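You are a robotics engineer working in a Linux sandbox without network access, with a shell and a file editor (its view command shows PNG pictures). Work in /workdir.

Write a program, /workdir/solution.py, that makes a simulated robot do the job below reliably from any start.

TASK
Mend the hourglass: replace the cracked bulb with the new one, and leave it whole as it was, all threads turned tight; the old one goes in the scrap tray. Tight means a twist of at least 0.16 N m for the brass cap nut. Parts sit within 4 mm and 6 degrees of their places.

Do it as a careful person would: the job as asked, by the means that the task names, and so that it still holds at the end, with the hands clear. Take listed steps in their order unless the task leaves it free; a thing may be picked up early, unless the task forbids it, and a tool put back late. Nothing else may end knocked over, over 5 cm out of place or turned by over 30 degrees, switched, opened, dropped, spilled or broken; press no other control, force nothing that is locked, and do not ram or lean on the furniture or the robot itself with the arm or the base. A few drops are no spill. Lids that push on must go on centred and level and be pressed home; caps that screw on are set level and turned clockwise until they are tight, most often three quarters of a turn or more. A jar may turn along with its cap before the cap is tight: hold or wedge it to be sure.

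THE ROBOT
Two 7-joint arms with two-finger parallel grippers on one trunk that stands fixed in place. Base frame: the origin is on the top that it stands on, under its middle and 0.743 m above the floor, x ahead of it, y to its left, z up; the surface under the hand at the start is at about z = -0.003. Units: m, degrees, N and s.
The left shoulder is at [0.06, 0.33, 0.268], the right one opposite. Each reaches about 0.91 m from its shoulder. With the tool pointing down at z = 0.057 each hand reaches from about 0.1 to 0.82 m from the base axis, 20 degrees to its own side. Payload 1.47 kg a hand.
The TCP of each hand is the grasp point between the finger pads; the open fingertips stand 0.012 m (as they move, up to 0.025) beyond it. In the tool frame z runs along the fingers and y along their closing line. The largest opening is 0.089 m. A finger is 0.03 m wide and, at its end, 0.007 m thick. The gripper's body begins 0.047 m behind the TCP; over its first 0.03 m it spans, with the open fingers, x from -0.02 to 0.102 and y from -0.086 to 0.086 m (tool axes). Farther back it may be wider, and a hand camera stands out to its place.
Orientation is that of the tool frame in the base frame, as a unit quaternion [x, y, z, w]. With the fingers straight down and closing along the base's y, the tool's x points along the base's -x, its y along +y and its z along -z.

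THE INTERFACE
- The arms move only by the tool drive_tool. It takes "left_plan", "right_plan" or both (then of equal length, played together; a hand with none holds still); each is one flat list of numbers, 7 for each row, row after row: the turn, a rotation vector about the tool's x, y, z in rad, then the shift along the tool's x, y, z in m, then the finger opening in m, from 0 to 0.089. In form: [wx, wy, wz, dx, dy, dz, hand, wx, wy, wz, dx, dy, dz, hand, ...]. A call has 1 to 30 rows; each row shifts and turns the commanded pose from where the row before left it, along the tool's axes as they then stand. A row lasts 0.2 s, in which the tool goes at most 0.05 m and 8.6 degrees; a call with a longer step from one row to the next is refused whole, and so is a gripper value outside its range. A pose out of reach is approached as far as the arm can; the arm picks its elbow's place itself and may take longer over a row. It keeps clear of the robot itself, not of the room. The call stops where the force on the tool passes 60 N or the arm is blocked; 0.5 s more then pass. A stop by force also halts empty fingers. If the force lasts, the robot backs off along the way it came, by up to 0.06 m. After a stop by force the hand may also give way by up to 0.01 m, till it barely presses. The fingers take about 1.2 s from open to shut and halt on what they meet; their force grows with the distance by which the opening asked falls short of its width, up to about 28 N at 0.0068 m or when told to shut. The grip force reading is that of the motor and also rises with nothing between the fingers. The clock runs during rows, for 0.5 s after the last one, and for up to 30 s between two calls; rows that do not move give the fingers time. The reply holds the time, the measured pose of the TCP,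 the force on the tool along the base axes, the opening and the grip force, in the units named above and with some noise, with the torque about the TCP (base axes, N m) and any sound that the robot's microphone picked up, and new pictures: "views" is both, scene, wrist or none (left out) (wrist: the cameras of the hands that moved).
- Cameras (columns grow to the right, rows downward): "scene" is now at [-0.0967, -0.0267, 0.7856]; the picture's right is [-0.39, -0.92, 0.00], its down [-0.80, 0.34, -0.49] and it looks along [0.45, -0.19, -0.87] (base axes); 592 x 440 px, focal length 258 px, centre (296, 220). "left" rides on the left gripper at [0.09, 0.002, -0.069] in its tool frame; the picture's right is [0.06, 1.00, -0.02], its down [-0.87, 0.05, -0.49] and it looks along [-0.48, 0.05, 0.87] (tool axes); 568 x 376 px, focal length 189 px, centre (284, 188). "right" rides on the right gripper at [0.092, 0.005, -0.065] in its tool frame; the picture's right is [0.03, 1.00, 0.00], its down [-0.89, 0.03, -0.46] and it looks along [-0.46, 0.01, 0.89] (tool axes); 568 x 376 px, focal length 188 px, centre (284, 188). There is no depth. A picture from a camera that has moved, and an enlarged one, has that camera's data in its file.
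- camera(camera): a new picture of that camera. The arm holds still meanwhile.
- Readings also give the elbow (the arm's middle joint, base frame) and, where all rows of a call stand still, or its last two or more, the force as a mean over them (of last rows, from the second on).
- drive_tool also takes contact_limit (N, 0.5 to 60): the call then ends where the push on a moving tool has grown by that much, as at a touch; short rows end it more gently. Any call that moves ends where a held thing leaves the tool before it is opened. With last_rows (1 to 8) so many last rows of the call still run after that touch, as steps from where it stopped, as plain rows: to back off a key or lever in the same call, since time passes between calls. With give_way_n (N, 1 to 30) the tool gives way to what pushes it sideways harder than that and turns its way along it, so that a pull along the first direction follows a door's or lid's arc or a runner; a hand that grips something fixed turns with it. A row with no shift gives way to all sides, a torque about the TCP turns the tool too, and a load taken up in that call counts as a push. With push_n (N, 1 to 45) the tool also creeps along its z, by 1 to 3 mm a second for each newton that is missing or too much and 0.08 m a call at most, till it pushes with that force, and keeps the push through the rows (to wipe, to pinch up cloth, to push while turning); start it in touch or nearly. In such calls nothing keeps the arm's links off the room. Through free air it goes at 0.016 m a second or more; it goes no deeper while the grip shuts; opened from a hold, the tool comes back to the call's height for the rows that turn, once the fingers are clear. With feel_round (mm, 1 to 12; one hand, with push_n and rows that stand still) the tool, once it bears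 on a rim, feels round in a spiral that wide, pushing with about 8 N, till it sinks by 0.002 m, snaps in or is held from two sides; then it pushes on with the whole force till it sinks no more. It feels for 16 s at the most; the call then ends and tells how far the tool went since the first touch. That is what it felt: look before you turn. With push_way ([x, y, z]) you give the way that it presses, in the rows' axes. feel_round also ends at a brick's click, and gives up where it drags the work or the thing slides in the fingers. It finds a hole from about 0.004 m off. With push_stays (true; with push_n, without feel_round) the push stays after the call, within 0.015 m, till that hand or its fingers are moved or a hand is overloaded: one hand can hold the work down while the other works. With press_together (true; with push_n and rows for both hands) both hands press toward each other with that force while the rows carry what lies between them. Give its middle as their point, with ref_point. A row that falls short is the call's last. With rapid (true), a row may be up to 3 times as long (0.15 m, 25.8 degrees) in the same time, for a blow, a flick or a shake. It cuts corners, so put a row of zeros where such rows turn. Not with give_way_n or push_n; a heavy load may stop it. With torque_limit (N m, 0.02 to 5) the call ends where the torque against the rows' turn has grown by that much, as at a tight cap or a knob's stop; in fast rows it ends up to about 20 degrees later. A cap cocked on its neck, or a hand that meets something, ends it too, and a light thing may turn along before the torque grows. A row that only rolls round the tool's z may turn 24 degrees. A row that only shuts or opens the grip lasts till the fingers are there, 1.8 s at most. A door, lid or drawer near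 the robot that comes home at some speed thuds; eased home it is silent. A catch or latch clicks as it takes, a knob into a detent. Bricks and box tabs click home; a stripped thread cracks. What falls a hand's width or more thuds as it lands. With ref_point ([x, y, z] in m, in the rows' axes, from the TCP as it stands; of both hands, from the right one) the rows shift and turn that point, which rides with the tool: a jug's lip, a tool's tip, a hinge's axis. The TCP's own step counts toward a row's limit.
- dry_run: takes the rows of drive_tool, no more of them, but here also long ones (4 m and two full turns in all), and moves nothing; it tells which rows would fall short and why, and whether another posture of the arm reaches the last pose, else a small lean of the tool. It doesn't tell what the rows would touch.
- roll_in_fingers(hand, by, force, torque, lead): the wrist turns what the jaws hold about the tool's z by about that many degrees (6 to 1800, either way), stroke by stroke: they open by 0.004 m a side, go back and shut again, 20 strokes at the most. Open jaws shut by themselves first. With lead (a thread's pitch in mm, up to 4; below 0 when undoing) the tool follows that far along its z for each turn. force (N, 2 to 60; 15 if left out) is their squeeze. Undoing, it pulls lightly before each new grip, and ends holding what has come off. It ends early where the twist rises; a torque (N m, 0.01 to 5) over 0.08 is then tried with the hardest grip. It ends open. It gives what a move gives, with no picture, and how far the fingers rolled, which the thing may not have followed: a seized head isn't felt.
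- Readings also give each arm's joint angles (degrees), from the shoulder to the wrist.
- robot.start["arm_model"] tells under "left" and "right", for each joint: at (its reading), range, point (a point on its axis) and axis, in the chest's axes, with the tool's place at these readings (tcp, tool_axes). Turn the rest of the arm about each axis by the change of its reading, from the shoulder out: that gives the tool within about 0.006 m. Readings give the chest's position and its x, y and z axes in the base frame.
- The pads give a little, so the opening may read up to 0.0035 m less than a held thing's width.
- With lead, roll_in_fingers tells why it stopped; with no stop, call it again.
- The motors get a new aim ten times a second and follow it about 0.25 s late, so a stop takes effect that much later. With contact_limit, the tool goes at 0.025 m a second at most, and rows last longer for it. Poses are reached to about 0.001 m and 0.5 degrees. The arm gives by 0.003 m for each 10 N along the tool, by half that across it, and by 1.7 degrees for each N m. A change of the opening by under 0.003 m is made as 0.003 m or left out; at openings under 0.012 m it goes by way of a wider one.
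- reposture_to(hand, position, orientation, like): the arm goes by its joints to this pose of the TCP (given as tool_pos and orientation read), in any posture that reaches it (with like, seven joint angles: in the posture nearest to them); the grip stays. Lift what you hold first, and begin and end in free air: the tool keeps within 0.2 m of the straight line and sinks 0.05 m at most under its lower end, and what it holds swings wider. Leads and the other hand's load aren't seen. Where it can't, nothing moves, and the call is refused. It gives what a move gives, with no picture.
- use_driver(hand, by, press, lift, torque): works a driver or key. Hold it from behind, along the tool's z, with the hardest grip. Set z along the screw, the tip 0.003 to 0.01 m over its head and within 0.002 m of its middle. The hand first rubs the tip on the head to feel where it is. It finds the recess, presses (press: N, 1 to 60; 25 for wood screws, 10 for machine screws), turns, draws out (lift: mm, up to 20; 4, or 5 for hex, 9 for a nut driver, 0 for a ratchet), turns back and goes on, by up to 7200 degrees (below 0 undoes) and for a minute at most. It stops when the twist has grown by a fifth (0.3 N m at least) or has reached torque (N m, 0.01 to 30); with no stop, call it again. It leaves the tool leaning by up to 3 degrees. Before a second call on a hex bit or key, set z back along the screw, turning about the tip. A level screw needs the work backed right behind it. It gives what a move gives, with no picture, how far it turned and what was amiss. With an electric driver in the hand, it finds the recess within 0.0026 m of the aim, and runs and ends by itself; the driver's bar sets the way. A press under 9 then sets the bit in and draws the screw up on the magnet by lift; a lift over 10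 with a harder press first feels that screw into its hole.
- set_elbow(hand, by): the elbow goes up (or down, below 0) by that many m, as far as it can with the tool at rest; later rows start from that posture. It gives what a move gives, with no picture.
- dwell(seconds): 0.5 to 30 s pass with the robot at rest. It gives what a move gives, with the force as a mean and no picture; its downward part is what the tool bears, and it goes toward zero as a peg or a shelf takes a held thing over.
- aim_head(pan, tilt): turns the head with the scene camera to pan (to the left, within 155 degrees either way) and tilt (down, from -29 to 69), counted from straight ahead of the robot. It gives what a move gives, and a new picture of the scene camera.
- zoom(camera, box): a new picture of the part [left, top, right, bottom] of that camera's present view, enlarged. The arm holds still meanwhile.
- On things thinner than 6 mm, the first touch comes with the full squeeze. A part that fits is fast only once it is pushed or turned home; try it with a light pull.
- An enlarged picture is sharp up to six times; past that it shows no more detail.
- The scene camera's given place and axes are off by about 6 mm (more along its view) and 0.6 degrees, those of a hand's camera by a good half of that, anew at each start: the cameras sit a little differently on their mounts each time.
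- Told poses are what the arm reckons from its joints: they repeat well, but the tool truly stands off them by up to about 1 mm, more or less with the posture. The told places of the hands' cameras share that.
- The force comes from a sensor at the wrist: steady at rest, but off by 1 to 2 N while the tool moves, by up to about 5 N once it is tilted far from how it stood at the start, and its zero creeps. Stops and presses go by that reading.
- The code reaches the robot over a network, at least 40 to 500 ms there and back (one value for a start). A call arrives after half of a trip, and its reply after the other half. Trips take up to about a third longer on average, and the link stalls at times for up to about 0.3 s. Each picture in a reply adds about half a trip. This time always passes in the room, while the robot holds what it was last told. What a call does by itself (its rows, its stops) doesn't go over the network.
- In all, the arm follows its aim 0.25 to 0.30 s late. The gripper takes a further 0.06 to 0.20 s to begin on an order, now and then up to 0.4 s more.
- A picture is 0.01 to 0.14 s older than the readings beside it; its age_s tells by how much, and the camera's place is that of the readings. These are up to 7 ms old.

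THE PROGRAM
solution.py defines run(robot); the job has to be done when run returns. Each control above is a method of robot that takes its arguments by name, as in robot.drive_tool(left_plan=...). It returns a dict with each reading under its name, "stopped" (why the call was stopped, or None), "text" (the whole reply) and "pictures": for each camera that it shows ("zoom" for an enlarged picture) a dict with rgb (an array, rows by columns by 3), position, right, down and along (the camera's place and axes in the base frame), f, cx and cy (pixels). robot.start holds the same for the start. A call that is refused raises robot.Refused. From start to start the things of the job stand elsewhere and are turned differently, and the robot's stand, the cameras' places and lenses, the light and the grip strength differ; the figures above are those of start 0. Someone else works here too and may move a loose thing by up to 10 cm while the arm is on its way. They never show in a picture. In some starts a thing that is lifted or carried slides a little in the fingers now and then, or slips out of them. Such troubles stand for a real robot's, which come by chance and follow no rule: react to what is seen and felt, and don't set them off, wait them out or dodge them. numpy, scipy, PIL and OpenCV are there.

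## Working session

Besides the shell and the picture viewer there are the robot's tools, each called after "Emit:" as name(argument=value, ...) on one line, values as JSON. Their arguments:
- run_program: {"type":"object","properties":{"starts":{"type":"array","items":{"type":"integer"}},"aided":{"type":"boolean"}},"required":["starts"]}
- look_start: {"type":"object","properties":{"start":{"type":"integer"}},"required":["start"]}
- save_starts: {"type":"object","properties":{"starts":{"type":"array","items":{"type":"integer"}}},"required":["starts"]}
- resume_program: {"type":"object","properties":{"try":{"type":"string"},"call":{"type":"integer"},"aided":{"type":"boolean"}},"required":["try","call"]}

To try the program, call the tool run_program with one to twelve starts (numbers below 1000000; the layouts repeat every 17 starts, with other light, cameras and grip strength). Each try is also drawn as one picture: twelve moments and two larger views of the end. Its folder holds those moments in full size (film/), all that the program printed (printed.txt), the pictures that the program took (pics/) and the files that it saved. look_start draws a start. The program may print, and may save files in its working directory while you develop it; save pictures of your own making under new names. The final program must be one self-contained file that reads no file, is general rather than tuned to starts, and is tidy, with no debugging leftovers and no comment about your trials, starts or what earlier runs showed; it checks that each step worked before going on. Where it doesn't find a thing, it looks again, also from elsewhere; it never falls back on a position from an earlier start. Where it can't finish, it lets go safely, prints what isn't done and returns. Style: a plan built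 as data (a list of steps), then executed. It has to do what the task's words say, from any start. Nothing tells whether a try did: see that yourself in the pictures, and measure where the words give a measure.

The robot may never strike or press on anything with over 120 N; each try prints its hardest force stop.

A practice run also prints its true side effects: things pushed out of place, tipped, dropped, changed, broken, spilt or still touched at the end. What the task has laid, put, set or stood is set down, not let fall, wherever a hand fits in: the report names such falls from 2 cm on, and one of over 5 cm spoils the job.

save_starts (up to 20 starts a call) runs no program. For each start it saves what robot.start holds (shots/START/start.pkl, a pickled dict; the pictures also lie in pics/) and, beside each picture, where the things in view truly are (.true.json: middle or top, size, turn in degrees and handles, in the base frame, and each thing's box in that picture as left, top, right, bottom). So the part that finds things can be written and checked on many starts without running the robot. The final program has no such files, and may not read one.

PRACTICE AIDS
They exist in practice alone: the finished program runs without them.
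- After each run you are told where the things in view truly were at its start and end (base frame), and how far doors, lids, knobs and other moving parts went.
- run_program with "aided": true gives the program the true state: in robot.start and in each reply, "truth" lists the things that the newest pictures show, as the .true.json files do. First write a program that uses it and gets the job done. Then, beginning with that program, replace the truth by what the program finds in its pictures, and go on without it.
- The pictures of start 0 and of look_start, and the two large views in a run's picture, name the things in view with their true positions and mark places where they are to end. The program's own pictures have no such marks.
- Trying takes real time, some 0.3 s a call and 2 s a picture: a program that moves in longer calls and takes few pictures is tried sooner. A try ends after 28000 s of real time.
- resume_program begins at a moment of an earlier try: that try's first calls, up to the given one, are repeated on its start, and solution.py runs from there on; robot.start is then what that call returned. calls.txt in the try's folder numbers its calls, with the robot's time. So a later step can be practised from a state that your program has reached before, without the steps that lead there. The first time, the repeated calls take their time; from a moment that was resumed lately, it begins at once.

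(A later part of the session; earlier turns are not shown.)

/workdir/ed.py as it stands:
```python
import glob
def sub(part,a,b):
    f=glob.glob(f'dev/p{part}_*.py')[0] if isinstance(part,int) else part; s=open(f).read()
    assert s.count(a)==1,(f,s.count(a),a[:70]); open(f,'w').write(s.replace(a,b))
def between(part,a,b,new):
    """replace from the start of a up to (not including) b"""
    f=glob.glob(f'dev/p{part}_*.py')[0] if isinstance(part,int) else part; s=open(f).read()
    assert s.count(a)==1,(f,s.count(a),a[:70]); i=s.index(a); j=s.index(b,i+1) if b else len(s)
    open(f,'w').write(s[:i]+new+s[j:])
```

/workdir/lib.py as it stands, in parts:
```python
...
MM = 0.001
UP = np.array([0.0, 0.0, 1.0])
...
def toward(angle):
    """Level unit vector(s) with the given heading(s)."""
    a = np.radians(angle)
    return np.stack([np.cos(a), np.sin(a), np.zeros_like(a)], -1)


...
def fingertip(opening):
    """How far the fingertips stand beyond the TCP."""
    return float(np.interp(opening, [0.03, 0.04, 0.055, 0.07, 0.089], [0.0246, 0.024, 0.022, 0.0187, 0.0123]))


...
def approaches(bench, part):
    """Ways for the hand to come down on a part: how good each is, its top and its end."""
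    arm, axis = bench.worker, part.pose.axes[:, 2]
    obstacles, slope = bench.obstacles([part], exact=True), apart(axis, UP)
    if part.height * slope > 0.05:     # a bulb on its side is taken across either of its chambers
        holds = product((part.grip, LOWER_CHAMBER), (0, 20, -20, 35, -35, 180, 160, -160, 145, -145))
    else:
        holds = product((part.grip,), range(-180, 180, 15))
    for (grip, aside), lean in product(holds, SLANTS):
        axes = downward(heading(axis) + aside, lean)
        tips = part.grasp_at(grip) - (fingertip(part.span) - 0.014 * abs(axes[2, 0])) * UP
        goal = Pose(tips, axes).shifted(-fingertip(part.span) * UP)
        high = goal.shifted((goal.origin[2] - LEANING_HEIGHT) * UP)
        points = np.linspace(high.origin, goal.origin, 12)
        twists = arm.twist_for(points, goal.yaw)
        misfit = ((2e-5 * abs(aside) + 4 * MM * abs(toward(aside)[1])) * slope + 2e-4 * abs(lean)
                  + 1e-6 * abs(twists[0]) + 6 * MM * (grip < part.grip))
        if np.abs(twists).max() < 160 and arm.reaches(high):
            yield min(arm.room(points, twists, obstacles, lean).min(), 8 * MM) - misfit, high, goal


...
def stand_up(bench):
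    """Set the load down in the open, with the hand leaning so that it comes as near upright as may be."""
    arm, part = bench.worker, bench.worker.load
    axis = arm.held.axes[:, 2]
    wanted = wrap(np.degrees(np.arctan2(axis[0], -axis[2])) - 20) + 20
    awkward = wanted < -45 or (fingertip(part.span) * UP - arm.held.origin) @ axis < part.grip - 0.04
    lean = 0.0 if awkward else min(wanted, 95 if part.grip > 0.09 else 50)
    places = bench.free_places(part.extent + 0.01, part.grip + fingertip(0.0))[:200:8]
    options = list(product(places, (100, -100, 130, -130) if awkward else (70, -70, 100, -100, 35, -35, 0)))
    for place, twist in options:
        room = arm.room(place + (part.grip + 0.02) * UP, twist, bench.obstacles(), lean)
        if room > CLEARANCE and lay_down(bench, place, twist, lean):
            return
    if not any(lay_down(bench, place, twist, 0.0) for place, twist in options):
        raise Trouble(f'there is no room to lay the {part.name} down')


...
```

```bash
cd /workdir && sed -n 331,600p dev/p8_steps.py
```

```text
        if len(hold_poses(bench, goal)) > 1:
            return shift_stand(bench, goal)


def step_back(bench):
    arm = bench.worker
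    bench.go(arm.chain.forward(LOOKOUT)[0].origin, 0)


def hold_stand(bench):
    """Press the stand down on the table with the other hand, so that it cannot turn along."""
    helper = bench.helper
    release_stand(bench)
    bench.find_stand()
    options = hold_poses(bench, bench.stand.pose)
    step_back(bench)
    helper.play(helper.fingers(0.0))
    for joints, way in options[:6]:
        try:
            helper.reposture(joints)
        except Trouble:
            continue
        if helper.can_follow(way[1:]):
            bench.way_out = way[1::-1]
            helper.move(helper.line(way[1], 0.025))
            helper.move(helper.line(way[2], 0.015))
            helper.creep(way[2].origin[2] - 0.016, 3, 2 * MM)
            idle = helper.reading('force')[2]
            helper.play([helper.row()] * 5, push_n=20, push_way=-UP @ helper.tool.axes, push_stays=True)
            if helper.reading('force')[2] - idle < 10:
                raise Trouble('the fingers do not bear on the base')
            return
        helper.reposture(helper.rest)
    bench.find_stand()
    turn_to_helper(bench)
    raise Trouble('the other hand does not get to the base')


def release_stand(bench):
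    helper = bench.helper
    if bench.way_out:
        step_back(bench)
        with suppress(Trouble):
            helper.move(helper.line(Pose(helper.position + 0.025 * UP, helper.tool.axes), 4 * MM))
        while bench.way_out:
            helper.move(helper.line(bench.way_out[0], 0.025))
            bench.way_out.pop(0)
        helper.reposture(helper.rest)


def torque_after(arm, by):
    """Roll the hand by an angle; gives the torque about the upright that it then feels."""
    arm.play(arm.roll(by))
    return arm.reading('torque')[2]


def hard_stroke(bench, nut):
    """Turn a nut on bit by bit, till it is firm or the fingers have slipped over it; gives the torque that it took."""
    arm = bench.worker
    start, end = reach_for_nut(bench, nut, -90)
    idle = np.mean([torque_after(arm, 0) for _ in range(5)])
    arm.close_on(nut)
    torques, most = [idle], 0.0
    while most < FIRM and 3 * len(torques) <= start - end:
        torques.append(torque_after(arm, -3))
        most = max(most, np.mean(torques[-2:]) - idle)
    bench.leave(nut)
    return most


def tighten_nut(bench, nut):
    torque = hard_stroke(bench, nut)
    if torque < SNUG:
        screw_down_nut(bench, nut)
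    if torque < FIRM:
        torque = hard_stroke(bench, nut)
    if torque < TIGHT:
        raise Trouble(f'the {nut.name} takes no more than {torque:.2f} N m')


# ---------------------------------------------------------------- loose parts

def take_off(bench, part):
    if is_mounted(bench, part):
        bench.find_stand()
        bench.pick(part)
        lay_aside(bench)


def find_tray(bench):
    if not (bench.seek(bench.tray, 0.13) or bench.seek(bench.tray, 0.35)):
        raise Trouble('the scrap tray is nowhere to be seen')


def scrap(bench, bulb):
    """Stand the cracked bulb in the tray or, where it has fallen over, lay it there lengthwise."""
    arm, tray = bench.worker, bench.tray
    find_tray(bench)
    floor = tray.pose.point(4 * MM * UP)
    if bulb.mounted:
        bench.find_stand()
    else:
        locate(bench, bulb)
    if is_handy(bench, bulb):
        bench.pick(bulb)
    else:
        gather(bench, bulb)
    if not bulb.askew:
        bench.set_down(floor, [tray])
    elif not any(lay_down(bench, floor, twist, 0.0)
                 for twist in sorted(arm.twist_for(floor, tray.pose.yaw + np.array([0, 180])), key=abs)):
        raise Trouble(f'the hand does not get the {bulb.name} over the scrap tray')


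def check_scrapped(bench, bulb):
    find_tray(bench)
    locate(bench, bulb)
    if (np.abs((bulb.middle - bench.tray.pose.origin) @ bench.tray.pose.axes)[:2] > (0.055, 0.028)).any():
        scrap(bench, bulb)
        raise Trouble(f'the {bulb.name} does not stay in the scrap tray')


def check_seated(bench, part):
    """See that a part that was just put in sits in its place."""
    seat = bench.stand.pose.point(part.seat)
    pose = bench.measure(part)
    if pose is None:
        raise Trouble(f'the {part.name} does not show in its place')
    if part in bench.nuts:
        part.rise = max(pose.origin[2] - seat[2], 0.0) * (pose.origin[2] - seat[2] > 2 * MM)
        seated = not part.rise
    else:
        part.pose = pose
        seated = part.mounted = apart(pose.origin, seat) < 3 * MM and abs(pose.origin[2] - seat[2]) < 3 * MM
    if not seated:
        raise Trouble(f'the {part.name} does not sit in its place')


def plate_twist(bench):
    """A twist for picking up the plate that leaves the hand room to turn its holes onto the studs."""
    arm, stand, plate = bench.worker, bench.stand, bench.plate
    over = stand.pose.point(plate.seat) + 0.04 * UP
    there = arm.twist_for(over, TWISTS + arm.azimuth(plate.grasp) + stand.pose.yaw - plate.pose.yaw)
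    room = np.minimum(bench.twist_room(plate.grasp, [plate]),
                      arm.room(over, there, bench.obstacles([plate, *bench.hourglass])))
    return bench.best_twist(room - (np.abs(there) > 136))


def put_in(bench, part):
    """Fetch the new bulb, the collar or the plate and let it down into its place."""
    arm, stand = bench.worker, bench.stand
    if not part.mounted and (part.lost or not is_handy(bench, part)):
        retrieve(bench, part)
    bench.find_stand()
    seat = stand.pose.point(part.seat)
    if part is bench.collar and not part.mounted:
        seat = at_height((bench.measure(bench.new_bulb) or stand.pose).origin, seat[2])
    if part is bench.new_bulb and not part.mounted:
        bench.seek(part, 0.13)
    if is_mounted(bench, part):
        return check_seated(bench, part)
    keyed = part is bench.plate
    bench.pick(part, plate_twist(bench) if keyed else None)
    for peck in PECKS:
        twist = arm.twist_for(seat, arm.tool.yaw + stand.pose.yaw - part.pose.yaw) if keyed else bench.frame_twist()
        if -6 * MM < bench.lower(seat + peck, twist, stand.top[2] + 0.013 - seat[2], 7 if keyed else 4) < 3 * MM:
            arm.let_go()
            part.mounted = True
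            bench.leave(part)
            return check_seated(bench, part)
    raise Trouble(f'the {part.name} does not go into its place')


# ---------------------------------------------------------------- the plan

@dataclass(frozen=True)
class Step:
    words: str
    action: callable
    thing: str = None
    needed: bool = True                # whether the job ends where this step fails

    def __str__(self):
        return self.words.format(self.thing)


ATTEMPTS = 6

PLAN = [
    Step('look over the table', survey),
    Step('choose the working arm', choose_arms),
    Step('measure the hourglass', calibrate),
    Step('make room to work', make_room, needed=False),
    *(Step('loosen the {}', loosen_nut, name, needed=False) for name in NUT_NAMES),
    Step('let go of the stand', release_stand),
    *(Step('take off the {}', take_off_nut, name) for name in NUT_NAMES),
    Step('take off the {}', take_off, 'top plate'),
    Step('take off the {}', take_off, 'cork collar'),
    Step('put the {} in the scrap tray', scrap, 'cracked bulb'),
    Step('see that the {} stays in the tray', check_scrapped, 'cracked bulb', needed=False),
    Step('put in the {}', put_in, 'new bulb'),
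    Step('put on the {}', put_in, 'cork collar'),
    Step('put on the {}', put_in, 'top plate'),
    *(Step('put on the {}', put_on_nut, name) for name in NUT_NAMES),
    Step('hold the stand', hold_stand),
    *(Step('screw down the {}', screw_down_nut, name, needed=False) for name in NUT_NAMES),
    *(Step('tighten the {}', tighten_nut, name, needed=False) for name in NUT_NAMES),
    Step('let go of the stand', release_stand),
    Step('put the hourglass back in its place', put_back, needed=False),
    Step('take the hands away', step_back),
]

RETREAT = [
    Step('free the working hand', free_hand),
    Step('let down what it still holds', let_down),
    Step('let go of the stand', release_stand),
    Step('take the hands away', step_back),
]


def perform(bench, step):
    """Try a step several times, with the hand freed in between; gives the last trouble, or None."""
    things = [bench.things[step.thing]] if step.thing else []
    trouble = None
    bench.worker.barred.clear()
    for _ in range(ATTEMPTS):
        try:
            if trouble:
                free_hand(bench)
            step.action(bench, *things)
            return None
        except Exception as latest:    # whatever goes wrong, the hands still have to let go safely
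            trouble = latest
    return trouble


def run(robot):
    bench, undone = Bench(robot), []
    for index, step in enumerate(PLAN):
        trouble = perform(bench, step)
        if trouble:
            print(f'Could not {step}, because {trouble}.')
            undone += PLAN[index:] if step.needed else [step]
            for way_out in RETREAT if step.needed else RETREAT[:2]:
                perform(bench, way_out)
            if step.needed:
                break
    print('Not done: ' + '; '.join(map(str, undone)) + '.' if undone else 'The hourglass is mended.')
```

```bash
cd /workdir && cat dev/p3_vision.py; cat d7.py; cat d1.py; cat dev/tail.py
```

```text
# ---------------------------------------------------------------- vision

class View:
    """A picture with its camera. A hand camera's view also knows its tool and mounting error."""

    def __init__(self, picture, tool=None, opening=0.0, mount_error=np.zeros(6)):
        self.rgb = np.asarray(picture['rgb'])
        self.tone = np.log(self.rgb.astype(np.float32) + 25)
        self.focal = picture['f']
        self.centre = np.array([picture['cx'], picture['cy']]) - 0.5
        self.told_origin = np.array(picture['position'], float)
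        told = np.column_stack([picture['right'], picture['down'], picture['along']])
        self.told_axes = turned(turn_of(told))
        self.tool = tool
        self.correct(mount_error)
        self.clear = np.zeros(self.rgb.shape[:2], np.uint8)
        self.clear[2:-2, 2:-2] = 1
        if tool is not None:
            for block in finger_blocks(opening):
                self.hide(tool.point(block))
        self.tensors = {}

    def correct(self, error):
        """Apply a mounting error: a shift along the tool's axes, a turn about the camera's."""
        self.error = np.array(error)
        self.origin = self.told_origin + (self.tool.axes @ self.error[:3] if self.tool else 0)
        self.axes = self.told_axes @ turned(self.error[3:])

    def hide(self, corners):
        """Leave out what lies behind the convex body with these corners."""
        pixels = np.clip(self.project(corners), -20000, 20000).astype(np.int32)
        cv2.fillConvexPoly(self.clear, cv2.convexHull(pixels), 0)

    def project(self, points):
        local = (points - self.origin) @ self.axes
        return self.centre + self.focal * local[..., :2] / np.maximum(local[..., 2:], 1e-4)

    def pixel_size(self, point):
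        return max((point - self.origin) @ self.axes[:, 2], 0.02) / self.focal

    def read(self, image, pixels):
        """Values of an image at the pixels, and which of the pixels are in clear view."""
        rows = np.clip(pixels[..., 1] + 0.5, 0, image.shape[0] - 1).astype(np.intp)
        columns = np.clip(pixels[..., 0] + 0.5, 0, image.shape[1] - 1).astype(np.intp)
        return image[rows, columns], self.clear[rows, columns] > 0

    @cached_property
    def tint(self):
        """How much cooler, rosier and lighter than the table's wood each pixel is."""
        red, green, blue = np.log(cv2.medianBlur(self.rgb, 5) + 4.0).transpose(2, 0, 1)
        tint = np.dstack([blue - red, (red + blue) / 2 - green, (red + green + blue) / 3])
        wood, clear = self.read(tint, self.project(grid((0.15, -0.3), (0.42, 0.5), 0.01, 0.0)))
        return tint - np.median(wood[clear] if clear.any() else wood, axis=0)

    def shows(self, colour, points):
        """Which of the points have a tint within these bounds, and which are in clear view."""
        tint, clear = self.read(self.tint, self.project(points))
        return ((tint > colour[0]) & (tint < colour[1])).all(-1) & clear, clear

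    def tensor(self, blur):
        """Products (xx, xy, yy) of the colour gradient, in units of the picture's grain."""
        blur = float(np.clip(round(blur * 2) / 2, 1.0, 5.0))
        if blur not in self.tensors:
            smooth = cv2.GaussianBlur(self.tone, (0, 0), blur)
            gx, gy = (cv2.Scharr(smooth, -1, 1 - i, i) * (blur / 32) for i in (0, 1))
            products = np.dstack([(gx * gx).sum(2), (gx * gy).sum(2), (gy * gy).sum(2)])
            grain = np.percentile(products[..., 0] + products[..., 2], 35)
            self.tensors[blur] = products / (6 * grain + 0.02 ** 2)
        return self.tensors[blur]


def edge_power(tensor, normals):
    """Squared gradient across an edge with these normals, and how like that edge it is (0 to 1)."""
    nx, ny = normals[..., 0], normals[..., 1]
    across = np.maximum(tensor[..., 0] * nx * nx + 2 * tensor[..., 1] * nx * ny
                        + tensor[..., 2] * ny * ny, 0)
    along = np.maximum(tensor[..., 0] + tensor[..., 2] - across, 0)
    return across, across / (across + 10 * along + 1)


def trace(view, outline, pose, shifts=0.0):
    """Pixels and picture normals of an outline's bits, and which of them make an edge there."""
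    points = pose.point(outline[:, POINT]) + shifts
    sight = view.origin - points
    first, second = (np.einsum('...ij,ij->...i', sight, outline[:, face] @ pose.axes.T) > 0
                     for face in (FACE_A, FACE_B))
    pixels = view.project(points)
    along = view.project(points + 1e-4 * outline[:, TANGENT] @ pose.axes.T) - pixels
    along /= np.linalg.norm(along, axis=-1, keepdims=True) + 1e-12
    shown = (first != second) | (first & (outline[:, CREASE] > 0))
    return pixels, along[..., ::-1] * [1, -1], shown


def edge_scores(views, outline, pose, origins, step):
    """For each origin, the share of the outline that the views show as edges."""
    found, seen, wanted = np.zeros((3, len(origins)))
    for view in views:
        tensor = view.tensor(0.5 * step / view.pixel_size(origins.mean(0) + outline[:, 2].mean() * UP))
        for part in np.array_split(np.arange(len(origins)), len(origins) * len(outline) // 200000 + 1):
            pixels, normals, shown = trace(view, outline, pose, (origins[part] - pose.origin)[:, None])
            values, clear = view.read(tensor, pixels)
            found[part] += (edge_power(values, normals)[1] * (shown & clear)).sum(1)
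            seen[part] += (shown & clear).sum(1)
            wanted[part] += shown.sum(1)
    return found / np.maximum(seen, 0.5 * wanted + 1e-9)


def colour_shares(views, colour, points):
    """For each row of points, the share of them that the views show in that colour."""
    matching, clear = np.sum([view.shows(colour, points) for view in views], axis=(0, -1))
    return matching / np.maximum(clear, 0.5 * len(views) * points.shape[-2])


def around(point, reach, step):
    return grid(point[:2] - reach, point[:2] + reach, step, point[2])


def search(views, outline, pose, origins, step, turns=(0.0,), sizes=(1.0,), colours=()):
    """The pose, at one of the origins, in which an outline matches best, and how well.

    Colours are pairs of a colour and the points of the thing that should show it.
    """
    best, best_score = pose, 0.0
    for turn, size in product(turns, sizes):
        trial = Pose(pose.origin, turned(turn * UP) @ pose.axes, size * pose.scale)
        shares = np.ones(len(origins))
        for colour, points in colours:
            shares *= colour_shares(views, colour, trial.point(points) + (origins - pose.origin)[:, None])
        if not shares.any():
            continue
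        likely = np.flatnonzero(shares > 0.3 * shares.max())
        scores = shares[likely] * edge_scores(views, outline, trial, origins[likely], step)
        if scores.max() > best_score:
            best, best_score = Pose(origins[likely[scores.argmax()]], trial.axes, trial.scale), scores.max()
    return best, best_score


def nearest_edges(view, outline, pose, spread):
    """The shown bits of an outline, each with the picture's edge near it, its normal and a weight."""
    pixels, normals, shown = trace(view, outline, pose)
    shown &= view.read(view.clear, pixels)[1]
    pixels, normals = pixels[shown], normals[shown]
    if not shown.any():
        return outline[shown, POINT], pixels, normals, np.zeros(0)
    offsets = np.arange(-np.ceil(2.5 * spread) - 1, np.ceil(2.5 * spread) + 1.5)
    lines = (pixels[:, None] + offsets[:, None] * normals[:, None]).astype(np.float32)
    tensor = cv2.remap(view.tensor(max(1.0, spread / 4)), lines[..., 0], lines[..., 1], cv2.INTER_LINEAR)
    across, likeness = edge_power(tensor, normals[:, None])
    before, here, after = np.sqrt([across[:, :-2], across[:, 1:-1], across[:, 2:]])
    likeness = likeness[:, 1:-1] * ((here > before) & (here >= after))
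    merit = likeness * here ** 0.3 * np.exp(-0.5 * (offsets[1:-1] / spread) ** 2)
    pick = np.arange(len(pixels)), merit.argmax(1)
    bend = np.minimum(before[pick] - 2 * here[pick] + after[pick], -1e-6)
    offset = offsets[1:-1][pick[1]] + np.clip(0.5 * (before[pick] - after[pick]) / bend, -0.5, 0.5)
    return outline[shown, POINT], pixels + offset[:, None] * normals, normals, likeness[pick]


def fit(views, outline, pose, xy=3 * MM, z=0.0, tilt=0.0, yaw=0.0, scale=0.0, mount=(0.0,) * 6,
        spread=1.2 * MM):
    """Pull an outline onto the edges in the views. Each keyword says how uncertain that is.

    Gives the pose and the share of the outline that lies on edges, with all directions counting
    alike. With a mount uncertainty the views' common mounting error is fitted too.
    """
    freedom = np.array([xy, xy, z, tilt, tilt, yaw, scale, *mount])
    free = np.flatnonzero(freedom)
    first_error = views[0].error

    def posed(steps):
        change = np.zeros(len(freedom))
        change[free] = steps * freedom[free]
        if any(mount):
            for view in views:
                view.correct(first_error + change[7:])
        return Pose(pose.origin + change[:3], turned(change[3:6]) @ pose.axes, pose.scale + change[6])

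    def misses(steps):
        trial = posed(steps)
        return np.concatenate([((view.project(trial.point(bits)) - edges) * normals).sum(1) / width
                               for view, width, (bits, edges, normals, _) in zip(views, widths, matches)])

    sizes = np.array([view.pixel_size(pose.point(outline[:, POINT].mean(0))) for view in views])
    steps = np.zeros(len(free))
    for tolerance in np.geomspace(spread, 0.35 * MM, 8):
        widths = np.maximum(tolerance / sizes, 1.0)
        matches = [nearest_edges(view, outline, posed(steps), w) for view, w in zip(views, widths)]
        quality = np.concatenate([match[3] for match in matches])
        miss = misses(steps)
        slopes = np.column_stack([(misses(steps + 0.01 * e) - miss) / 0.01 for e in np.eye(len(free))])
        for _ in range(4):
            weights = quality / (1 + miss ** 2) ** 2
            move = -np.linalg.solve(slopes.T * weights @ slopes + np.eye(len(free)),
                                    slopes.T @ (weights * miss) + steps)
            steps, miss = steps + move, miss + slopes @ move
    result = posed(steps)
    wanted = sum(trace(view, outline, result)[2].sum() for view in views)
    ways = np.concatenate([heading(match[2]) % 180 // 30 + 6 * i for i, match in enumerate(matches)]).astype(int)
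    weights = 1 / np.maximum(np.bincount(ways)[ways], 3)
    share = weights @ (quality * (np.abs(miss) < 1.5)) / max(weights.sum(), 1)
    return result, float(share * min(1, 2 * len(miss) / max(wanted, 1)))


from d1 import *
import time,sys
for r,name,d,close,t in cases(sys.argv[1]):
    c=np.array(t['centre'])
    if c[2]>.1 and 'nut' in name: continue
    b=state(r,'drop%d'%d['n']); part=b.things[name]; t0=time.time(); vs=views(d); last=part.pose.origin; part.pose.scale=b.home.scale
    places=footholds(b,part,last); o=[]; tried=[MAST[0]]; colours=[k for k in part.colours if k[0] is not WOOD]
    for k in range(2):
        fresh = places[np.min([apart(places, place) for place in tried], axis=0) > 0.015]
        part.pose,s=rests(part,vs,fresh,part.step,colours)[0]; tried.append(part.middle)
        o.append('%.2f t%.0f e%.0f'%(s,part.pose.tilt,np.linalg.norm(part.middle-c)*1e3))
        if not k: first=part.pose
    part.pose=first; t1=time.time()
    if close and np.linalg.norm(part.middle-c)<.02:
        vs=views(close); floor,step=part.bottom,.6*part.step
        R=[fit(vs,part.outline,p,z=3*MM,tilt=3,yaw=6,spread=step) for p,_ in rests(part,vs,around(floor,.011,step),step)[:24]]
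        part.pose,s=max(R,key=lambda f:f[1]); ax=part.pose.axes[:,2]
        o.append('close %.2f/%.2f #%d t%.0f e%.1f'%(s,max([f[1] for f in R if f[0].axes[:,2]@ax<.9]+[0]),[f[0].axes[:,2]@ax>.99 for f in R].index(True),part.pose.tilt,apart(part.middle,c)*1e3))
    print(r[9:],name[:3],'t%d d%.2f|'%(t['tilt'],apart(c,last)),'|'.join(o),'%.0f+%.0fs'%(t1-t0,time.time()-t1))
from fp import *
import glob,re
RUNS=['015_start%d'%s for s in (0,1,2,3,5,7,10,11,12,14,15,16)]
def cases(kind=''):
    for r in RUNS:
        F=fits(r); L=[l for l in open(f'runs/{r}/log.txt') if 'DROP' in l]
        for i,d in enumerate(F):
            if d['tag'].startswith('wide') and kind in d['tag']:
                name=d['tag'][5:]; l=[l for l in L if int(l.split()[0])==d['n']]
                if not l: continue
                c=np.array(eval(re.search(r'to (\[.*?\])',l[0]).group(1))); t=[x for x in d['truth'] if 'centre' in x and np.allclose(x['centre'],c)][0]
                close=F[i+1] if i+1<len(F) and F[i+1]['tag']=='close '+name else None
                yield r,name,d,close,t
if __name__=='__main__':
    ims=[]
    for r,name,d,close,t in cases('nut'):
        if t['tilt']>10 and close:
            for v in views(close)[:2]:
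                im=v.rgb[...,::-1]; c=v.project(np.array(t['centre'])).astype(int); h=int(.02/v.pixel_size(np.array(t['centre'])))
                im=cv2.resize(cv2.getRectSubPix(np.ascontiguousarray(im),(2*h,2*h),(float(c[0]),float(c[1]))),(170,170),interpolation=cv2.INTER_AREA); cv2.putText(im,f"{r[9:]} t{t['tilt']}",(2,12),0,.45,(255,255,255),1); ims.append(im)
            print(t) if len(ims)<3 else 0
    ims+=[ims[0]*0]*(-len(ims)%8); cv2.imwrite('v/f.png',np.vstack([np.hstack(ims[i:i+8]) for i in range(0,len(ims),8)]))


# ================= DEBUG TAIL
import pickle, base64, zlib, time, traceback, sys, os
_L = open('log.txt', 'w'); _S = dict(n=0, clock=0.0, truth={}, bench=None, pic=0, t0=time.time())
np.set_printoptions(suppress=True, precision=4, linewidth=250)
def _log(*a): print('%4d %6.1f' % (_S['n'], _S['clock']), *a, file=_L, flush=True)
class _Proxy:
    def __init__(s, robot): s._r = robot; s.start = robot.start; s.Refused = robot.Refused
    def __getattr__(s, name):
        def f(**kw):
            who = [fr.name for fr in traceback.extract_stack()[:-2] if fr.name not in ('run', 'perform', '_perform', '_run', '_w', 'play', '<listcomp>', '<genexpr>')][-3:]
            _S['n'] += 1
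            try: r = getattr(s._r, name)(**kw)
            except s.Refused as e: _log('REFUSED', name, who, e); raise
            _S['clock'] = r.get('clock', _S['clock'])
            if r.get('pictures'):
                _S['pic'] += 1
                _S['truth'] = r.get('truth') or []
            side = 'right' if 'right_plan' in kw or kw.get('hand') == 'right' or kw.get('camera') == 'right' else 'left'
            g = lambda k: r.get(side + '_' + k)
            if name == 'dry_run': _log('  dry', r['text'][:300])
            elif name not in ('zoom', 'camera', 'aim_head'):
                yaw = heading(Rotation.from_quat(g('orientation')).as_matrix()[:, 0]); p = np.array(g('tool_pos'))
                extra = {k: v for k, v in r.items() if not k.startswith(('left', 'right', 'chest', 'head', 'truth', 'clock', 'text', 'pict', 'stopped', 'arm_m'))}
                other = r.get(('left' if side == 'right' else 'right') + '_force')
                _log('  .', side[0], '/'.join(who), len(kw.get(side + '_plan', ())) // 7, p, 'tw%.0f' % wrap(yaw - heading(p - [.06, .33 if side == 'left' else -.33, 0])), 'F', g('force'), 'T', g('torque')[2], 'w', g('width'), 'e%.2f' % g('elbow')[2], 'q', np.round(g('joint angles')).astype(int).tolist(), *(['oF', other] if np.abs(other).max() > 3 else []), *([extra] if extra else []), *(['STOP', r['stopped'][8:130]] if r['stopped'] else []))
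                if not r['stopped'] and ('short' in r['text'] or 'reach' in r['text']): _log('TEXT', [l[:300] for l in r['text'].split('\n') if 'short' in l or 'reach' in l])
                if any(w in r['text'] for w in ('sound', 'heard', 'thud', 'crack')): _log('SOUND', [l for l in r['text'].split('\n') if any(w in l for w in ('sound', 'heard', 'thud'))])
            return r
        return f
def _truth(name, pose):
    name = {'stand': 'hourglass stand', 'top plate': 'walnut top plate'}.get(name, 'brass cap nut' if 'nut' in name else name)
    ts = [t for t in _S['truth'] if t['name'] == name and 'centre' in t]
    if not ts or pose is None: return ''
    t = min(ts, key=lambda t: apart(t['centre'], pose.origin))
    return 'err %s yaw %.1f tilt %s' % (((pose.origin - [*t['centre'][:2], t['foot_top_z'][0]]) * 1e3).round(1), wrap(pose.yaw - t['yaw'] - 90, 120), t['tilt'])
def _keep(tag, views, outline, pose):
    d = [dict(jpg=cv2.imencode('.jpg', v.rgb[..., ::-1], [1, 95])[1].tobytes(), f=v.focal, cx=v.centre[0] + .5, cy=v.centre[1] + .5, position=v.told_origin, right=v.told_axes[:, 0], down=v.told_axes[:, 1], along=v.told_axes[:, 2], p=v.tool and v.tool.origin, R=v.tool and v.tool.axes, w=getattr(v, '_w', 0), err=v.error) for v in views]
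    with open('fits.pkl', 'ab') as f: pickle.dump(dict(tag=tag, n=_S['n'], views=d, outline=outline.astype(np.float32), pose=(pose.origin, pose.axes, pose.scale), truth=_S['truth']), f)
_vi = View.__init__
def _vinit(self, picture, tool=None, opening=0.0, *a): _vi(self, picture, tool, opening, *a); self._w = opening
View.__init__ = _vinit
View.__getstate__ = lambda v: {**{k: x for k, x in v.__dict__.items() if k not in ('tone', 'tensors', 'tint', 'rgb')}, 'rgb': cv2.imencode('.jpg', v.rgb, [1, 92])[1]}
def _vset(v, d): v.__dict__.update(d); v.rgb = cv2.imdecode(v.rgb, 1); v.tone = np.log(v.rgb.astype(np.float32) + 25); v.tensors = {}
View.__setstate__ = _vset
_search, _fit = search, fit
def search(views, outline, *a, **k):
    r = _search(views, outline, *a, **k); fr = sys._getframe(1)
    if fr.f_code.co_name == 'spot':
        n = fr.f_locals['thing'].name; _log('spot', n, '%.2f' % r[1], r[0].origin, 's%.2f' % r[0].scale, _truth(n, r[0])); _keep('spot ' + n, views, outline, r[0])
    return r
def _nutlog(fr):
    while fr and fr.f_code.co_name != 'stroke': fr = fr.f_back
    if not fr: return []
    nut = fr.f_locals['nut']; return ['| rise %.1f' % (nut.rise * 1e3), _truth(nut.name, nut.pose)]
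def fit(views, outline, pose, **k):
    r = _fit(views, outline, pose, **k); fr = sys._getframe(1); t = fr.f_locals.get('thing'); n = t.name if t else 'stand'
    if 'spread' in k:
        if r[1] > _S.get('best', (0, 0))[1]: _S['best'] = r + (views,)
        return r
    moved = (r[0].origin - t.pose.origin) * 1e3 if t else np.zeros(3)
    _log('fit', fr.f_code.co_name, n, '%.2f' % r[1], r[0].origin, 'y%.1f t%.1f s%.3f' % (r[0].yaw, r[0].tilt, r[0].scale), 'moved', moved.round(1), _truth(n, r[0]), *_nutlog(fr)); _keep(fr.f_code.co_name + ' ' + n, views, outline, r[0])
    return r
_examine, _rests = examine, rests
def rests(part, views, places, step, *a):
    r = _rests(part, views, places, step, *a)
    if a: _log('sight', part.name, '%.2f' % r[0][1], r[0][0].origin, 't%.0f' % r[0][0].tilt); _keep('sight', views, part.outline, r[0][0])
    return r
def examine(bench, part):
    _S['best'] = (0, 0); ok = _examine(bench, part); p, s, v = _S['best']
    _log('examine', part.name, ok, '%.2f' % s, part.bottom, 't%.0f h%.0f' % (p.tilt, heading(p.axes[:, 2])), _truth(part.name, Pose(part.bottom, np.eye(3)))); _keep('examine', v, part.outline, p)
    return ok
def _tinit(self, *a): Exception.__init__(self, *a); _log('TROUBLE', *a); print('T%d' % _S['n'], str(a[0])[:110])
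Trouble.__init__ = _tinit
def _inhand(arm, tag):
    t = arm.load
    if not t or not _S.get('aided'): return
    t.pose = arm.tool.carrying(arm.held); v = arm.view(t.pose.point(t.outline[:, POINT]), 0.008)
    e = _truth(t.name, Pose(t.bottom, np.eye(3)) if t.askew else t.pose); _log('inhand', tag, t.name, e, 'toolyaw %.0f' % arm.tool.yaw); _keep('inhand ' + tag + ' ' + t.name, [v], t.outline, t.pose)
_carry, _lower = Arm.carry, Bench.lower
def _c(self, thing): _carry(self, thing); _inhand(self, 'grip')
def _w(self, *a):
    r = _lower(self, *a); _log('lowered %.1f' % (r * 1e3)); _inhand(self.worker, 'down'); return r
_let = Arm.let_go
def _lg(self):
    if sys._getframe(1).f_code.co_name == 'lay_down': _inhand(self, 'laid')
    _let(self)
Arm.carry, Bench.lower, Arm.let_go = _c, _w, _lg
class _P(pickle.Pickler):
    def persistent_id(s, o):
        if isinstance(o, _Proxy): return 'robot'
        if isinstance(o, type) and globals().get(o.__name__) is o and o.__name__ != 'Rotation': return o.__name__
class _U(pickle.Unpickler):
    def persistent_load(s, k): return _S['robot'] if k == 'robot' else globals()[k]
_perform = perform
def perform(bench, step):
    i = next((i for i, s in enumerate(_ALL) if s is step), -1)
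    if i >= 0:
        _log('STEP', i, step, 'real %.0f' % (time.time() - _S['t0']))
        with open('state%02d.pkl' % i, 'wb') as f: _P(f).dump((_S['n'], bench))
    def guarded(*a):
        try: step.action(*a)
        except Trouble: raise
        except Exception: _log('CRASH', traceback.format_exc()); print('CRASH', traceback.format_exc()[-250:]); raise
    _S['step'] = i
    r = _perform(bench, Step(step.words, guarded, step.thing))
    if '_after' in globals(): _after(bench, _S['step'])
    return r
_fh = free_hand
def free_hand(bench):
    try: _fh(bench)
    except Trouble: raise
    except Exception: _log('CRASH', traceback.format_exc()); print('CRASH', traceback.format_exc()[-250:]); raise
_ALL = list(PLAN); _run = run; _Bench = Bench
STATE = None; STEPS = None
#OPTIONS
def run(robot):
    global PLAN
    _S['robot'] = p = _Proxy(robot)
    _S['aided'] = 'truth' in robot.start
    if '_pick' in globals(): _pick(robot)
    if STEPS: PLAN = [_ALL[i] for i in STEPS]
    if STATE:
        import io
        _S['n'], b = _U(io.BytesIO(zlib.decompress(base64.b64decode(STATE)))).load()
        _upgrade(b); _Bench.__init__ = lambda s, r: s.__dict__.update(b.__dict__)
    try: _run(p)
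    except Exception: _log(traceback.format_exc()); print(traceback.format_exc()[-400:])
    _log('END real %.0f' % (time.time() - _S['t0']))
```

```bash
cd /workdir && cat build.py; cat dev/x4.py dev/x2.py; cat m1.sh multi.py; cat pv.py; cat g9.py; ls runs | tail -30
```

```text
"""build.py [final | debug [steps=0-5,8] [state=RUN:INDEX] [extra=FILE]] [out=FILE]"""
import sys,glob,zlib,base64
opt=dict(a.split('=') for a in sys.argv[1:] if '=' in a)
src='\n\n\n'.join(open(f).read().strip('\n') for f in sorted(glob.glob('dev/p[0-9]_*.py')))+'\n'
if 'final' not in sys.argv:
    o=''
    if 'steps' in opt: o+='STEPS = %r\n'%[i for r in opt['steps'].split(',') for i in range(int(r.split('-')[0]),int(r.split('-')[-1])+1)]
    if 'state' in opt:
        run,i=opt['state'].split(':'); o+='STATE = %r\n'%base64.b64encode(zlib.compress(open(f'runs/{run}/'+(f'state{int(i):02d}' if i.isdigit() else i)+'.pkl','rb').read()))
        print([l for l in open(f'runs/{run}/log.txt') if f'STEP {i} ' in l])
    if 'extra' in opt: o+=open(opt['extra']).read()
    src+=open('dev/tail.py').read().replace('#OPTIONS\n',open('dev/upgrade.py').read()+o)
open(opt.get('out','solution.py'),'w').write(src); print(len(src.split('\n')),'lines')
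_rng = np.random.default_rng(); _play = Arm.play
_drops = {int(s): int(_rng.integers(0, 18)) for s in [_rng.choice([4, 5, 6, 8, 9, 9, 9]), _rng.choice([11, 11, 12]), _rng.choice([14, 15, 16])]}
def _dplay(self, rows, **o):
    t, s = self.load, _S.get('step')
    if t and s in _drops and not o:
        k = _drops[s]; _drops[s] -= len(rows)
        if k < len(rows):
            del _drops[s]; _log('FORCED DROP', t.name, k, len(rows))
            if k > 20: _play(self, rows[:k - 20]); rows = rows[k - 20:]; k = 20
            first, rows = [*rows[:k + 3], *[self.row()] * (2 + max(k + 3 - len(rows), 0))], rows[k + 3:]
            _play(self, [np.append(r[:6], min(t.span + 0.012, 0.088) if k <= i < k + 3 else 0.0) for i, r in enumerate(first)])
    return _play(self, rows, **o)
Arm.play = _dplay
_rng = np.random.default_rng(); _play = Arm.play; Arm.carry, Bench.lower = _carry, _lower
def _dplay(self, rows, **o):
    t = self.load
    if t and 'travel' in [f.name for f in traceback.extract_stack()]:
        k = int(_rng.integers(0, max(len(rows) - 3, 1))); self.opening = min(t.span + 0.012, 0.088); self.load = None; t.dropped = True
        _play(self, [np.append(r[:6], self.opening if i >= k else 0.0) for i, r in enumerate(rows[:k + 3])], **o)
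        t.pose = self.tool.carrying(self.held); raise KeyError
    return _play(self, rows, **o)
Arm.play = _dplay
_taken = []
def shoot(bench, t):
    arm = bench.worker; arm.rise(0.29); bench.straighten(); arm.opening = 0.088; vs = []; tr = {}
    for point, twist in bench.lookouts(at_height(t.pose.origin, 0.3)):
        bench.go(point, twist); vs.append(arm.view()); tr.update({(x['name'], tuple(x.get('centre', ()))): x for x in _S['truth']})
    _S['truth'] = list(tr.values()); _keep('wide ' + t.name, vs, t.outline, t.pose)
    with open('drop%d.pkl' % _S['n'], 'wb') as f: _P(f).dump((_S['n'], bench))
    name = {'top plate': 'walnut top plate'}.get(t.name, 'brass cap nut' if 'nut' in t.name else t.name)
    c = [x for x in _S['truth'] if x['name'] == name and not ('nut' in name and any(np.linalg.norm(o.pose.origin - x['centre']) < 0.022 for o in bench.nuts if o is not t))]
    if not c: return print('DROP', t.name, 'unseen')
    x = c[0]; _log('DROP', t.name, 'from', t.pose.origin, 'to', x['centre'], 'tilt', x['tilt'], 'd %.3f' % apart(x['centre'], t.pose.origin), 'stand %.3f' % apart(x['centre'], bench.stand.pose.origin))
    t.pose = Pose(at_height(x['centre'], x['foot_top_z'][0]), np.eye(3), t.pose.scale); t.dropped = False
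    t.bulk = drum(max(x['size'][:2]) / 2 if x['tilt'] < 10 else max(x['size']) / 2, x['foot_top_z'][1] - x['foot_top_z'][0])
    with suppress(Trouble):
        vs = bench.views_from(at_height(t.top, bench.skyline(t) + LOOK_HEIGHT), 2, np.array([x['centre']]), 0.012 + max(x['size']) / 2)
        _keep('close ' + t.name, vs, t.outline, t.pose)
def dropper(action):
    def f(bench, t):
        try: action(bench, t)
        except KeyError:
            with suppress(Trouble): shoot(bench, t)
    return f
for _i in range(4, 11): _ALL[_i] = Step(_ALL[_i].words, dropper(_ALL[_i].action), _ALL[_i].thing, needed=False)
ATTEMPTS = 2
python build.py final out=lib.py && python multi.py "$@"
"""multi.py RUN:STATEFILE:STEPS ... -> solution.py that picks the state by the clock. STEPS: 'r' retrieve the lost part, or 3-5"""
import sys,zlib,base64,os,fp
D={}
for a in sys.argv[1:]:
    if '=' in a: continue
    run,f,steps=a.split(':'); f=f'state{int(f):02d}' if f.isdigit() else f
    n=fp._U(open(f'runs/{run}/{f}.pkl','rb')).load()[0]
    clock=[float(l.split()[1]) for l in open(f'runs/{run}/log.txt') if l.split()[0].isdigit() and int(l.split()[0])<=n][-1]
    b=fp.state(run,f); D[tuple(b.link.readings['left_tool_pos'])+tuple(b.link.readings['right_tool_pos'])+(clock/1000,)]=(base64.b64encode(zlib.compress(open(f'runs/{run}/{f}.pkl','rb').read())),steps); print(run,'call',n,clock)
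open('dev/xm.py','w').write('_D=%r\n'%D+'''
def _pick(robot):
    global STATE, STEPS, PLAN
    key = np.array([*robot.start['left_tool_pos'], *robot.start['right_tool_pos'], robot.start['clock'] / 1000])
    STATE, steps = _D[min(_D, key=lambda k: np.linalg.norm(key - k))]
    def again(bench):
        if 'part' not in _S: _S['part'] = [p for p in bench.parts if p.lost][-1]
        p = _S['part']
        if p is bench.old_bulb: scrap(bench, p); check_scrapped(bench, p)
        else: retrieve(bench, p)
    if steps == 'r': PLAN = [Step('retrieve', again)]
    else: STEPS = [i for r in steps.split(',') for i in range(int(r.split('-')[0]), int(r.split('-')[-1]) + 1)]
'''+''.join(open(a[6:]).read() for a in sys.argv if a.startswith('extra=')))
os.system('python build.py debug extra=dev/xm.py')
"""views from a run's own pics"""
import glob,json,cv2,numpy as np
from lib import *
def pview(f,w=.088):
    j=json.load(open(f[:-4]+'.json')); p=dict(rgb=cv2.imread(f)[...,::-1].copy())
    j={k.lower():v for k,v in j.items()}
    p.update({k:j[k] for k in('position','right','down','along','f','cx','cy')})
    if 'scene' in f: return View(p)
    C=np.column_stack([p['right'],p['down'],p['along']]); M=turned(turn_of(np.column_stack([[.0,1,0],[-.88,0,-.475],[-.475,0,.88]])))
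    R=C@M.T
    return View(p,Pose(np.array(p['position'])-R@[.091,.003,-.067],R),w)
def pviews(run,a,b,w=.088): return [pview(f,w) for f in sorted(glob.glob(f'runs/{run}/pics/*.png')) if a<=int(f.split('/')[-1].split('_')[0])<=b]
def overview(run,count=3):
    fs=[f for f in sorted(glob.glob(f'runs/{run}/pics/0[0-2]?_*.png')) if '/000_' not in f]
    i=next((i for i,f in enumerate(fs) if 'scene' in f),None)
    return [] if i is None else [pview(f) for f in fs[i:i+count]]
import os; os.environ['OMP_NUM_THREADS']='1'
from fp import *
import lib_prev,lib
from g8 import L
rng=np.random.default_rng(0); R=[]
for k in sorted(L):
    b=state(L[k],15); p=b.new_bulb; a=p.pose.origin; b.worker.opening=p.span+SLACK; leaf=b.things['leaflet']; core=leaf.core; o=[]
    for _ in range(30):
        yaw=rng.uniform(0,360); rest=p.resting(tipped(yaw,90)); obs=b.bodies([p],True)
        c=a+rng.uniform(0,.7)*(b.stand.pose.origin-a); d=.075*toward(yaw)+rng.normal(0,.03,3)*[1,1,0]
        G=around(at_height(c+d,b.table),.1,.005); G=G[np.argsort(apart(G,c+d)+.5*apart(G,c))]
        for g in G:
            p.pose=Pose(g+rest.origin,rest.axes,rest.scale)
            if gap(p.body(p.pose)-[0,0,.003,0,0],obs)>0: break
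        new=max((w[0] for w in approaches(b,p)),default=-1); leaf.core=None
        old=max((w[0] for w in lib_prev.approaches(b,p)),default=-1); leaf.core=core
        near=min((t for t in b.things.values() if t is not p and t.pose),key=lambda t:gap(p.body(p.pose),t.body(t.pose,True))).name
        R.append((old<-.012,new<-.016,new==-1))
        if new<-.016: o.append('%s%d'%(near[:5],1e3*new))
    print(k,*o)
print(np.mean(R,0))
031_start130
032_start128
033_start128
033_start130
033_start140
033_start141
033_start142
033_start143
033_start144
033_start145
033_start146
033_start147
033_start148
033_start149
034_start144
035_start146
036_start142
037_start140
038_start150
038_start151
038_start152
038_start153
038_start154
038_start155
038_start156
038_start157
038_start158
038_start159
038_start160
038_start163
```

```bash
cd /workdir && python - <<'E'
from ed import *
sub(7,"""        misfit = ((2e-5 * abs(aside) + 4 * MM * abs(toward(aside)[1])) * slope + 2e-4 * abs(lean)
                  + 1e-6 * abs(twists[0]) + 6 * MM * (grip < part.grip))""",
"""        misfit = ((2e-5 * abs(aside) + (3 * MM + 0.07 * part.height) * abs(toward(aside)[1])) * slope
                  + 2e-4 * abs(lean) + 1e-6 * abs(twists[0]) + 6 * MM * (grip < part.grip))""")
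sub(7,"""    awkward = wanted < -45 or (fingertip(part.span) * UP - arm.held.origin) @ axis < part.grip - 0.04
""","""    grip = (fingertip(part.span) * UP - arm.held.origin) @ axis
    awkward = wanted < -45 or grip < part.grip - 0.04 or abs(axis[1]) * grip > 0.02
""")
E
python build.py final out=lib.py; cat fp.py; (python g9.py > /tmp/g9.txt 2>&1 &) ; timeout 550 python d7.py plate
```

```text
2100 lines
"""fits.pkl helpers"""
import pickle,cv2,numpy as np
import lib
from lib import *
def fits(run):
    out=[]
    with open(f'runs/{run}/fits.pkl','rb') as f:
        while True:
            try: out.append(pickle.load(f))
            except EOFError: return out
def views(d):
    return [View({**v,'rgb':cv2.imdecode(np.frombuffer(v['jpg'],np.uint8),1)[...,::-1].copy()},None if v['p'] is None else Pose(v['p'],v['R']),v['w'],v['err']) for v in d['views']]
def drawn(v,outline=None,pose=None,text=''):
    im=v.rgb[...,::-1].copy()
    if outline is not None:
        px,_,sh=trace(v,outline,pose)
        for p in px[sh]:
            if np.abs(p).max()<5000: cv2.circle(im,tuple(np.round(p).astype(int).tolist()),1,(255,0,255),-1)
    cv2.putText(im,text,(4,16),0,.55,(0,0,0),3); cv2.putText(im,text,(4,16),0,.55,(255,255,255),1)
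    return im
def sheet(ims,out,cols=4,w=400):
    ims=[cv2.resize(i,(w,int(w*376/568)),interpolation=cv2.INTER_AREA) for i in ims]
    ims+=[ims[0]*0]*(-len(ims)%cols)
    cv2.imwrite(out,np.vstack([np.hstack(ims[i:i+cols]) for i in range(0,len(ims),cols)]))
if __name__=='__main__':
    import sys
    run,a,b=sys.argv[1],int(sys.argv[2]),int(sys.argv[3]); raw='raw' in sys.argv; ims=[]
    for d in fits(run):
        if a<=d['n']<=b: ims+=[drawn(v,None if raw else d['outline'],Pose(*d['pose']),f"{d['n']} {d['tag']}") for v in views(d)]
    o=dict(x.split('=') for x in sys.argv if '=' in x)
    sheet(ims,'v/f.png',int(o.get('cols',4)),int(o.get('w',400))); print(len(ims))
class _U(pickle.Unpickler):
    def persistent_load(s,k): return None if k=='robot' else getattr(lib,k)
def state(run,i):
    def _vset(v,d): v.__dict__.update(d); v.rgb=cv2.imdecode(v.rgb,1); v.tone=np.log(v.rgb.astype(np.float32)+25); v.tensors={}
    View.__setstate__=_vset
    return _upgrade(_U(open(f'runs/{run}/'+(i if isinstance(i,str) else f'state{i:02d}')+'.pkl','rb')).load()[1])
exec(open('dev/upgrade.py').read())
np.set_printoptions(suppress=True,precision=3,linewidth=200)
0 top t180 d0.09| 0.49 t12 e16|0.36 t12 e19|close 0.65/0.56 #1 t0 e0.3 24+1s
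1 top t14 d0.07| 0.54 t12 e3|0.38 t12 e16|close 0.66/0.44 #0 t14 e0.7 15+1s
3 top t0 d0.02| 0.71 t0 e4|0.50 t12 e23|close 0.73/0.30 #0 t0 e0.9 21+1s
5 top t180 d0.12| 0.61 t12 e15|0.38 t12 e19|close 0.67/0.65 #1 t0 e0.1 19+1s
7 top t0 d0.02| 0.66 t0 e3|0.50 t12 e25|close 0.66/0.30 #0 t0 e0.2 20+0s
10 top t0 d0.01| 0.64 t0 e4|0.45 t12 e21|close 0.66/0.28 #0 t0 e1.3 18+1s
11 top t0 d0.02| 0.62 t0 e2|0.44 t12 e24|close 0.64/0.28 #0 t0 e0.4 20+1s
12 top t0 d0.06| 0.54 t0 e2|0.32 t161 e43|close 0.68/0.30 #0 t0 e0.8 19+1s
14 top t0 d0.01| 0.70 t0 e4|0.45 t12 e20|close 0.64/0.24 #0 t1 e1.2 20+1s
15 top t180 d0.06| 0.61 t12 e15|0.51 t0 e16|close 0.62/0.61 #0 t180 e0.8 17+1s
```

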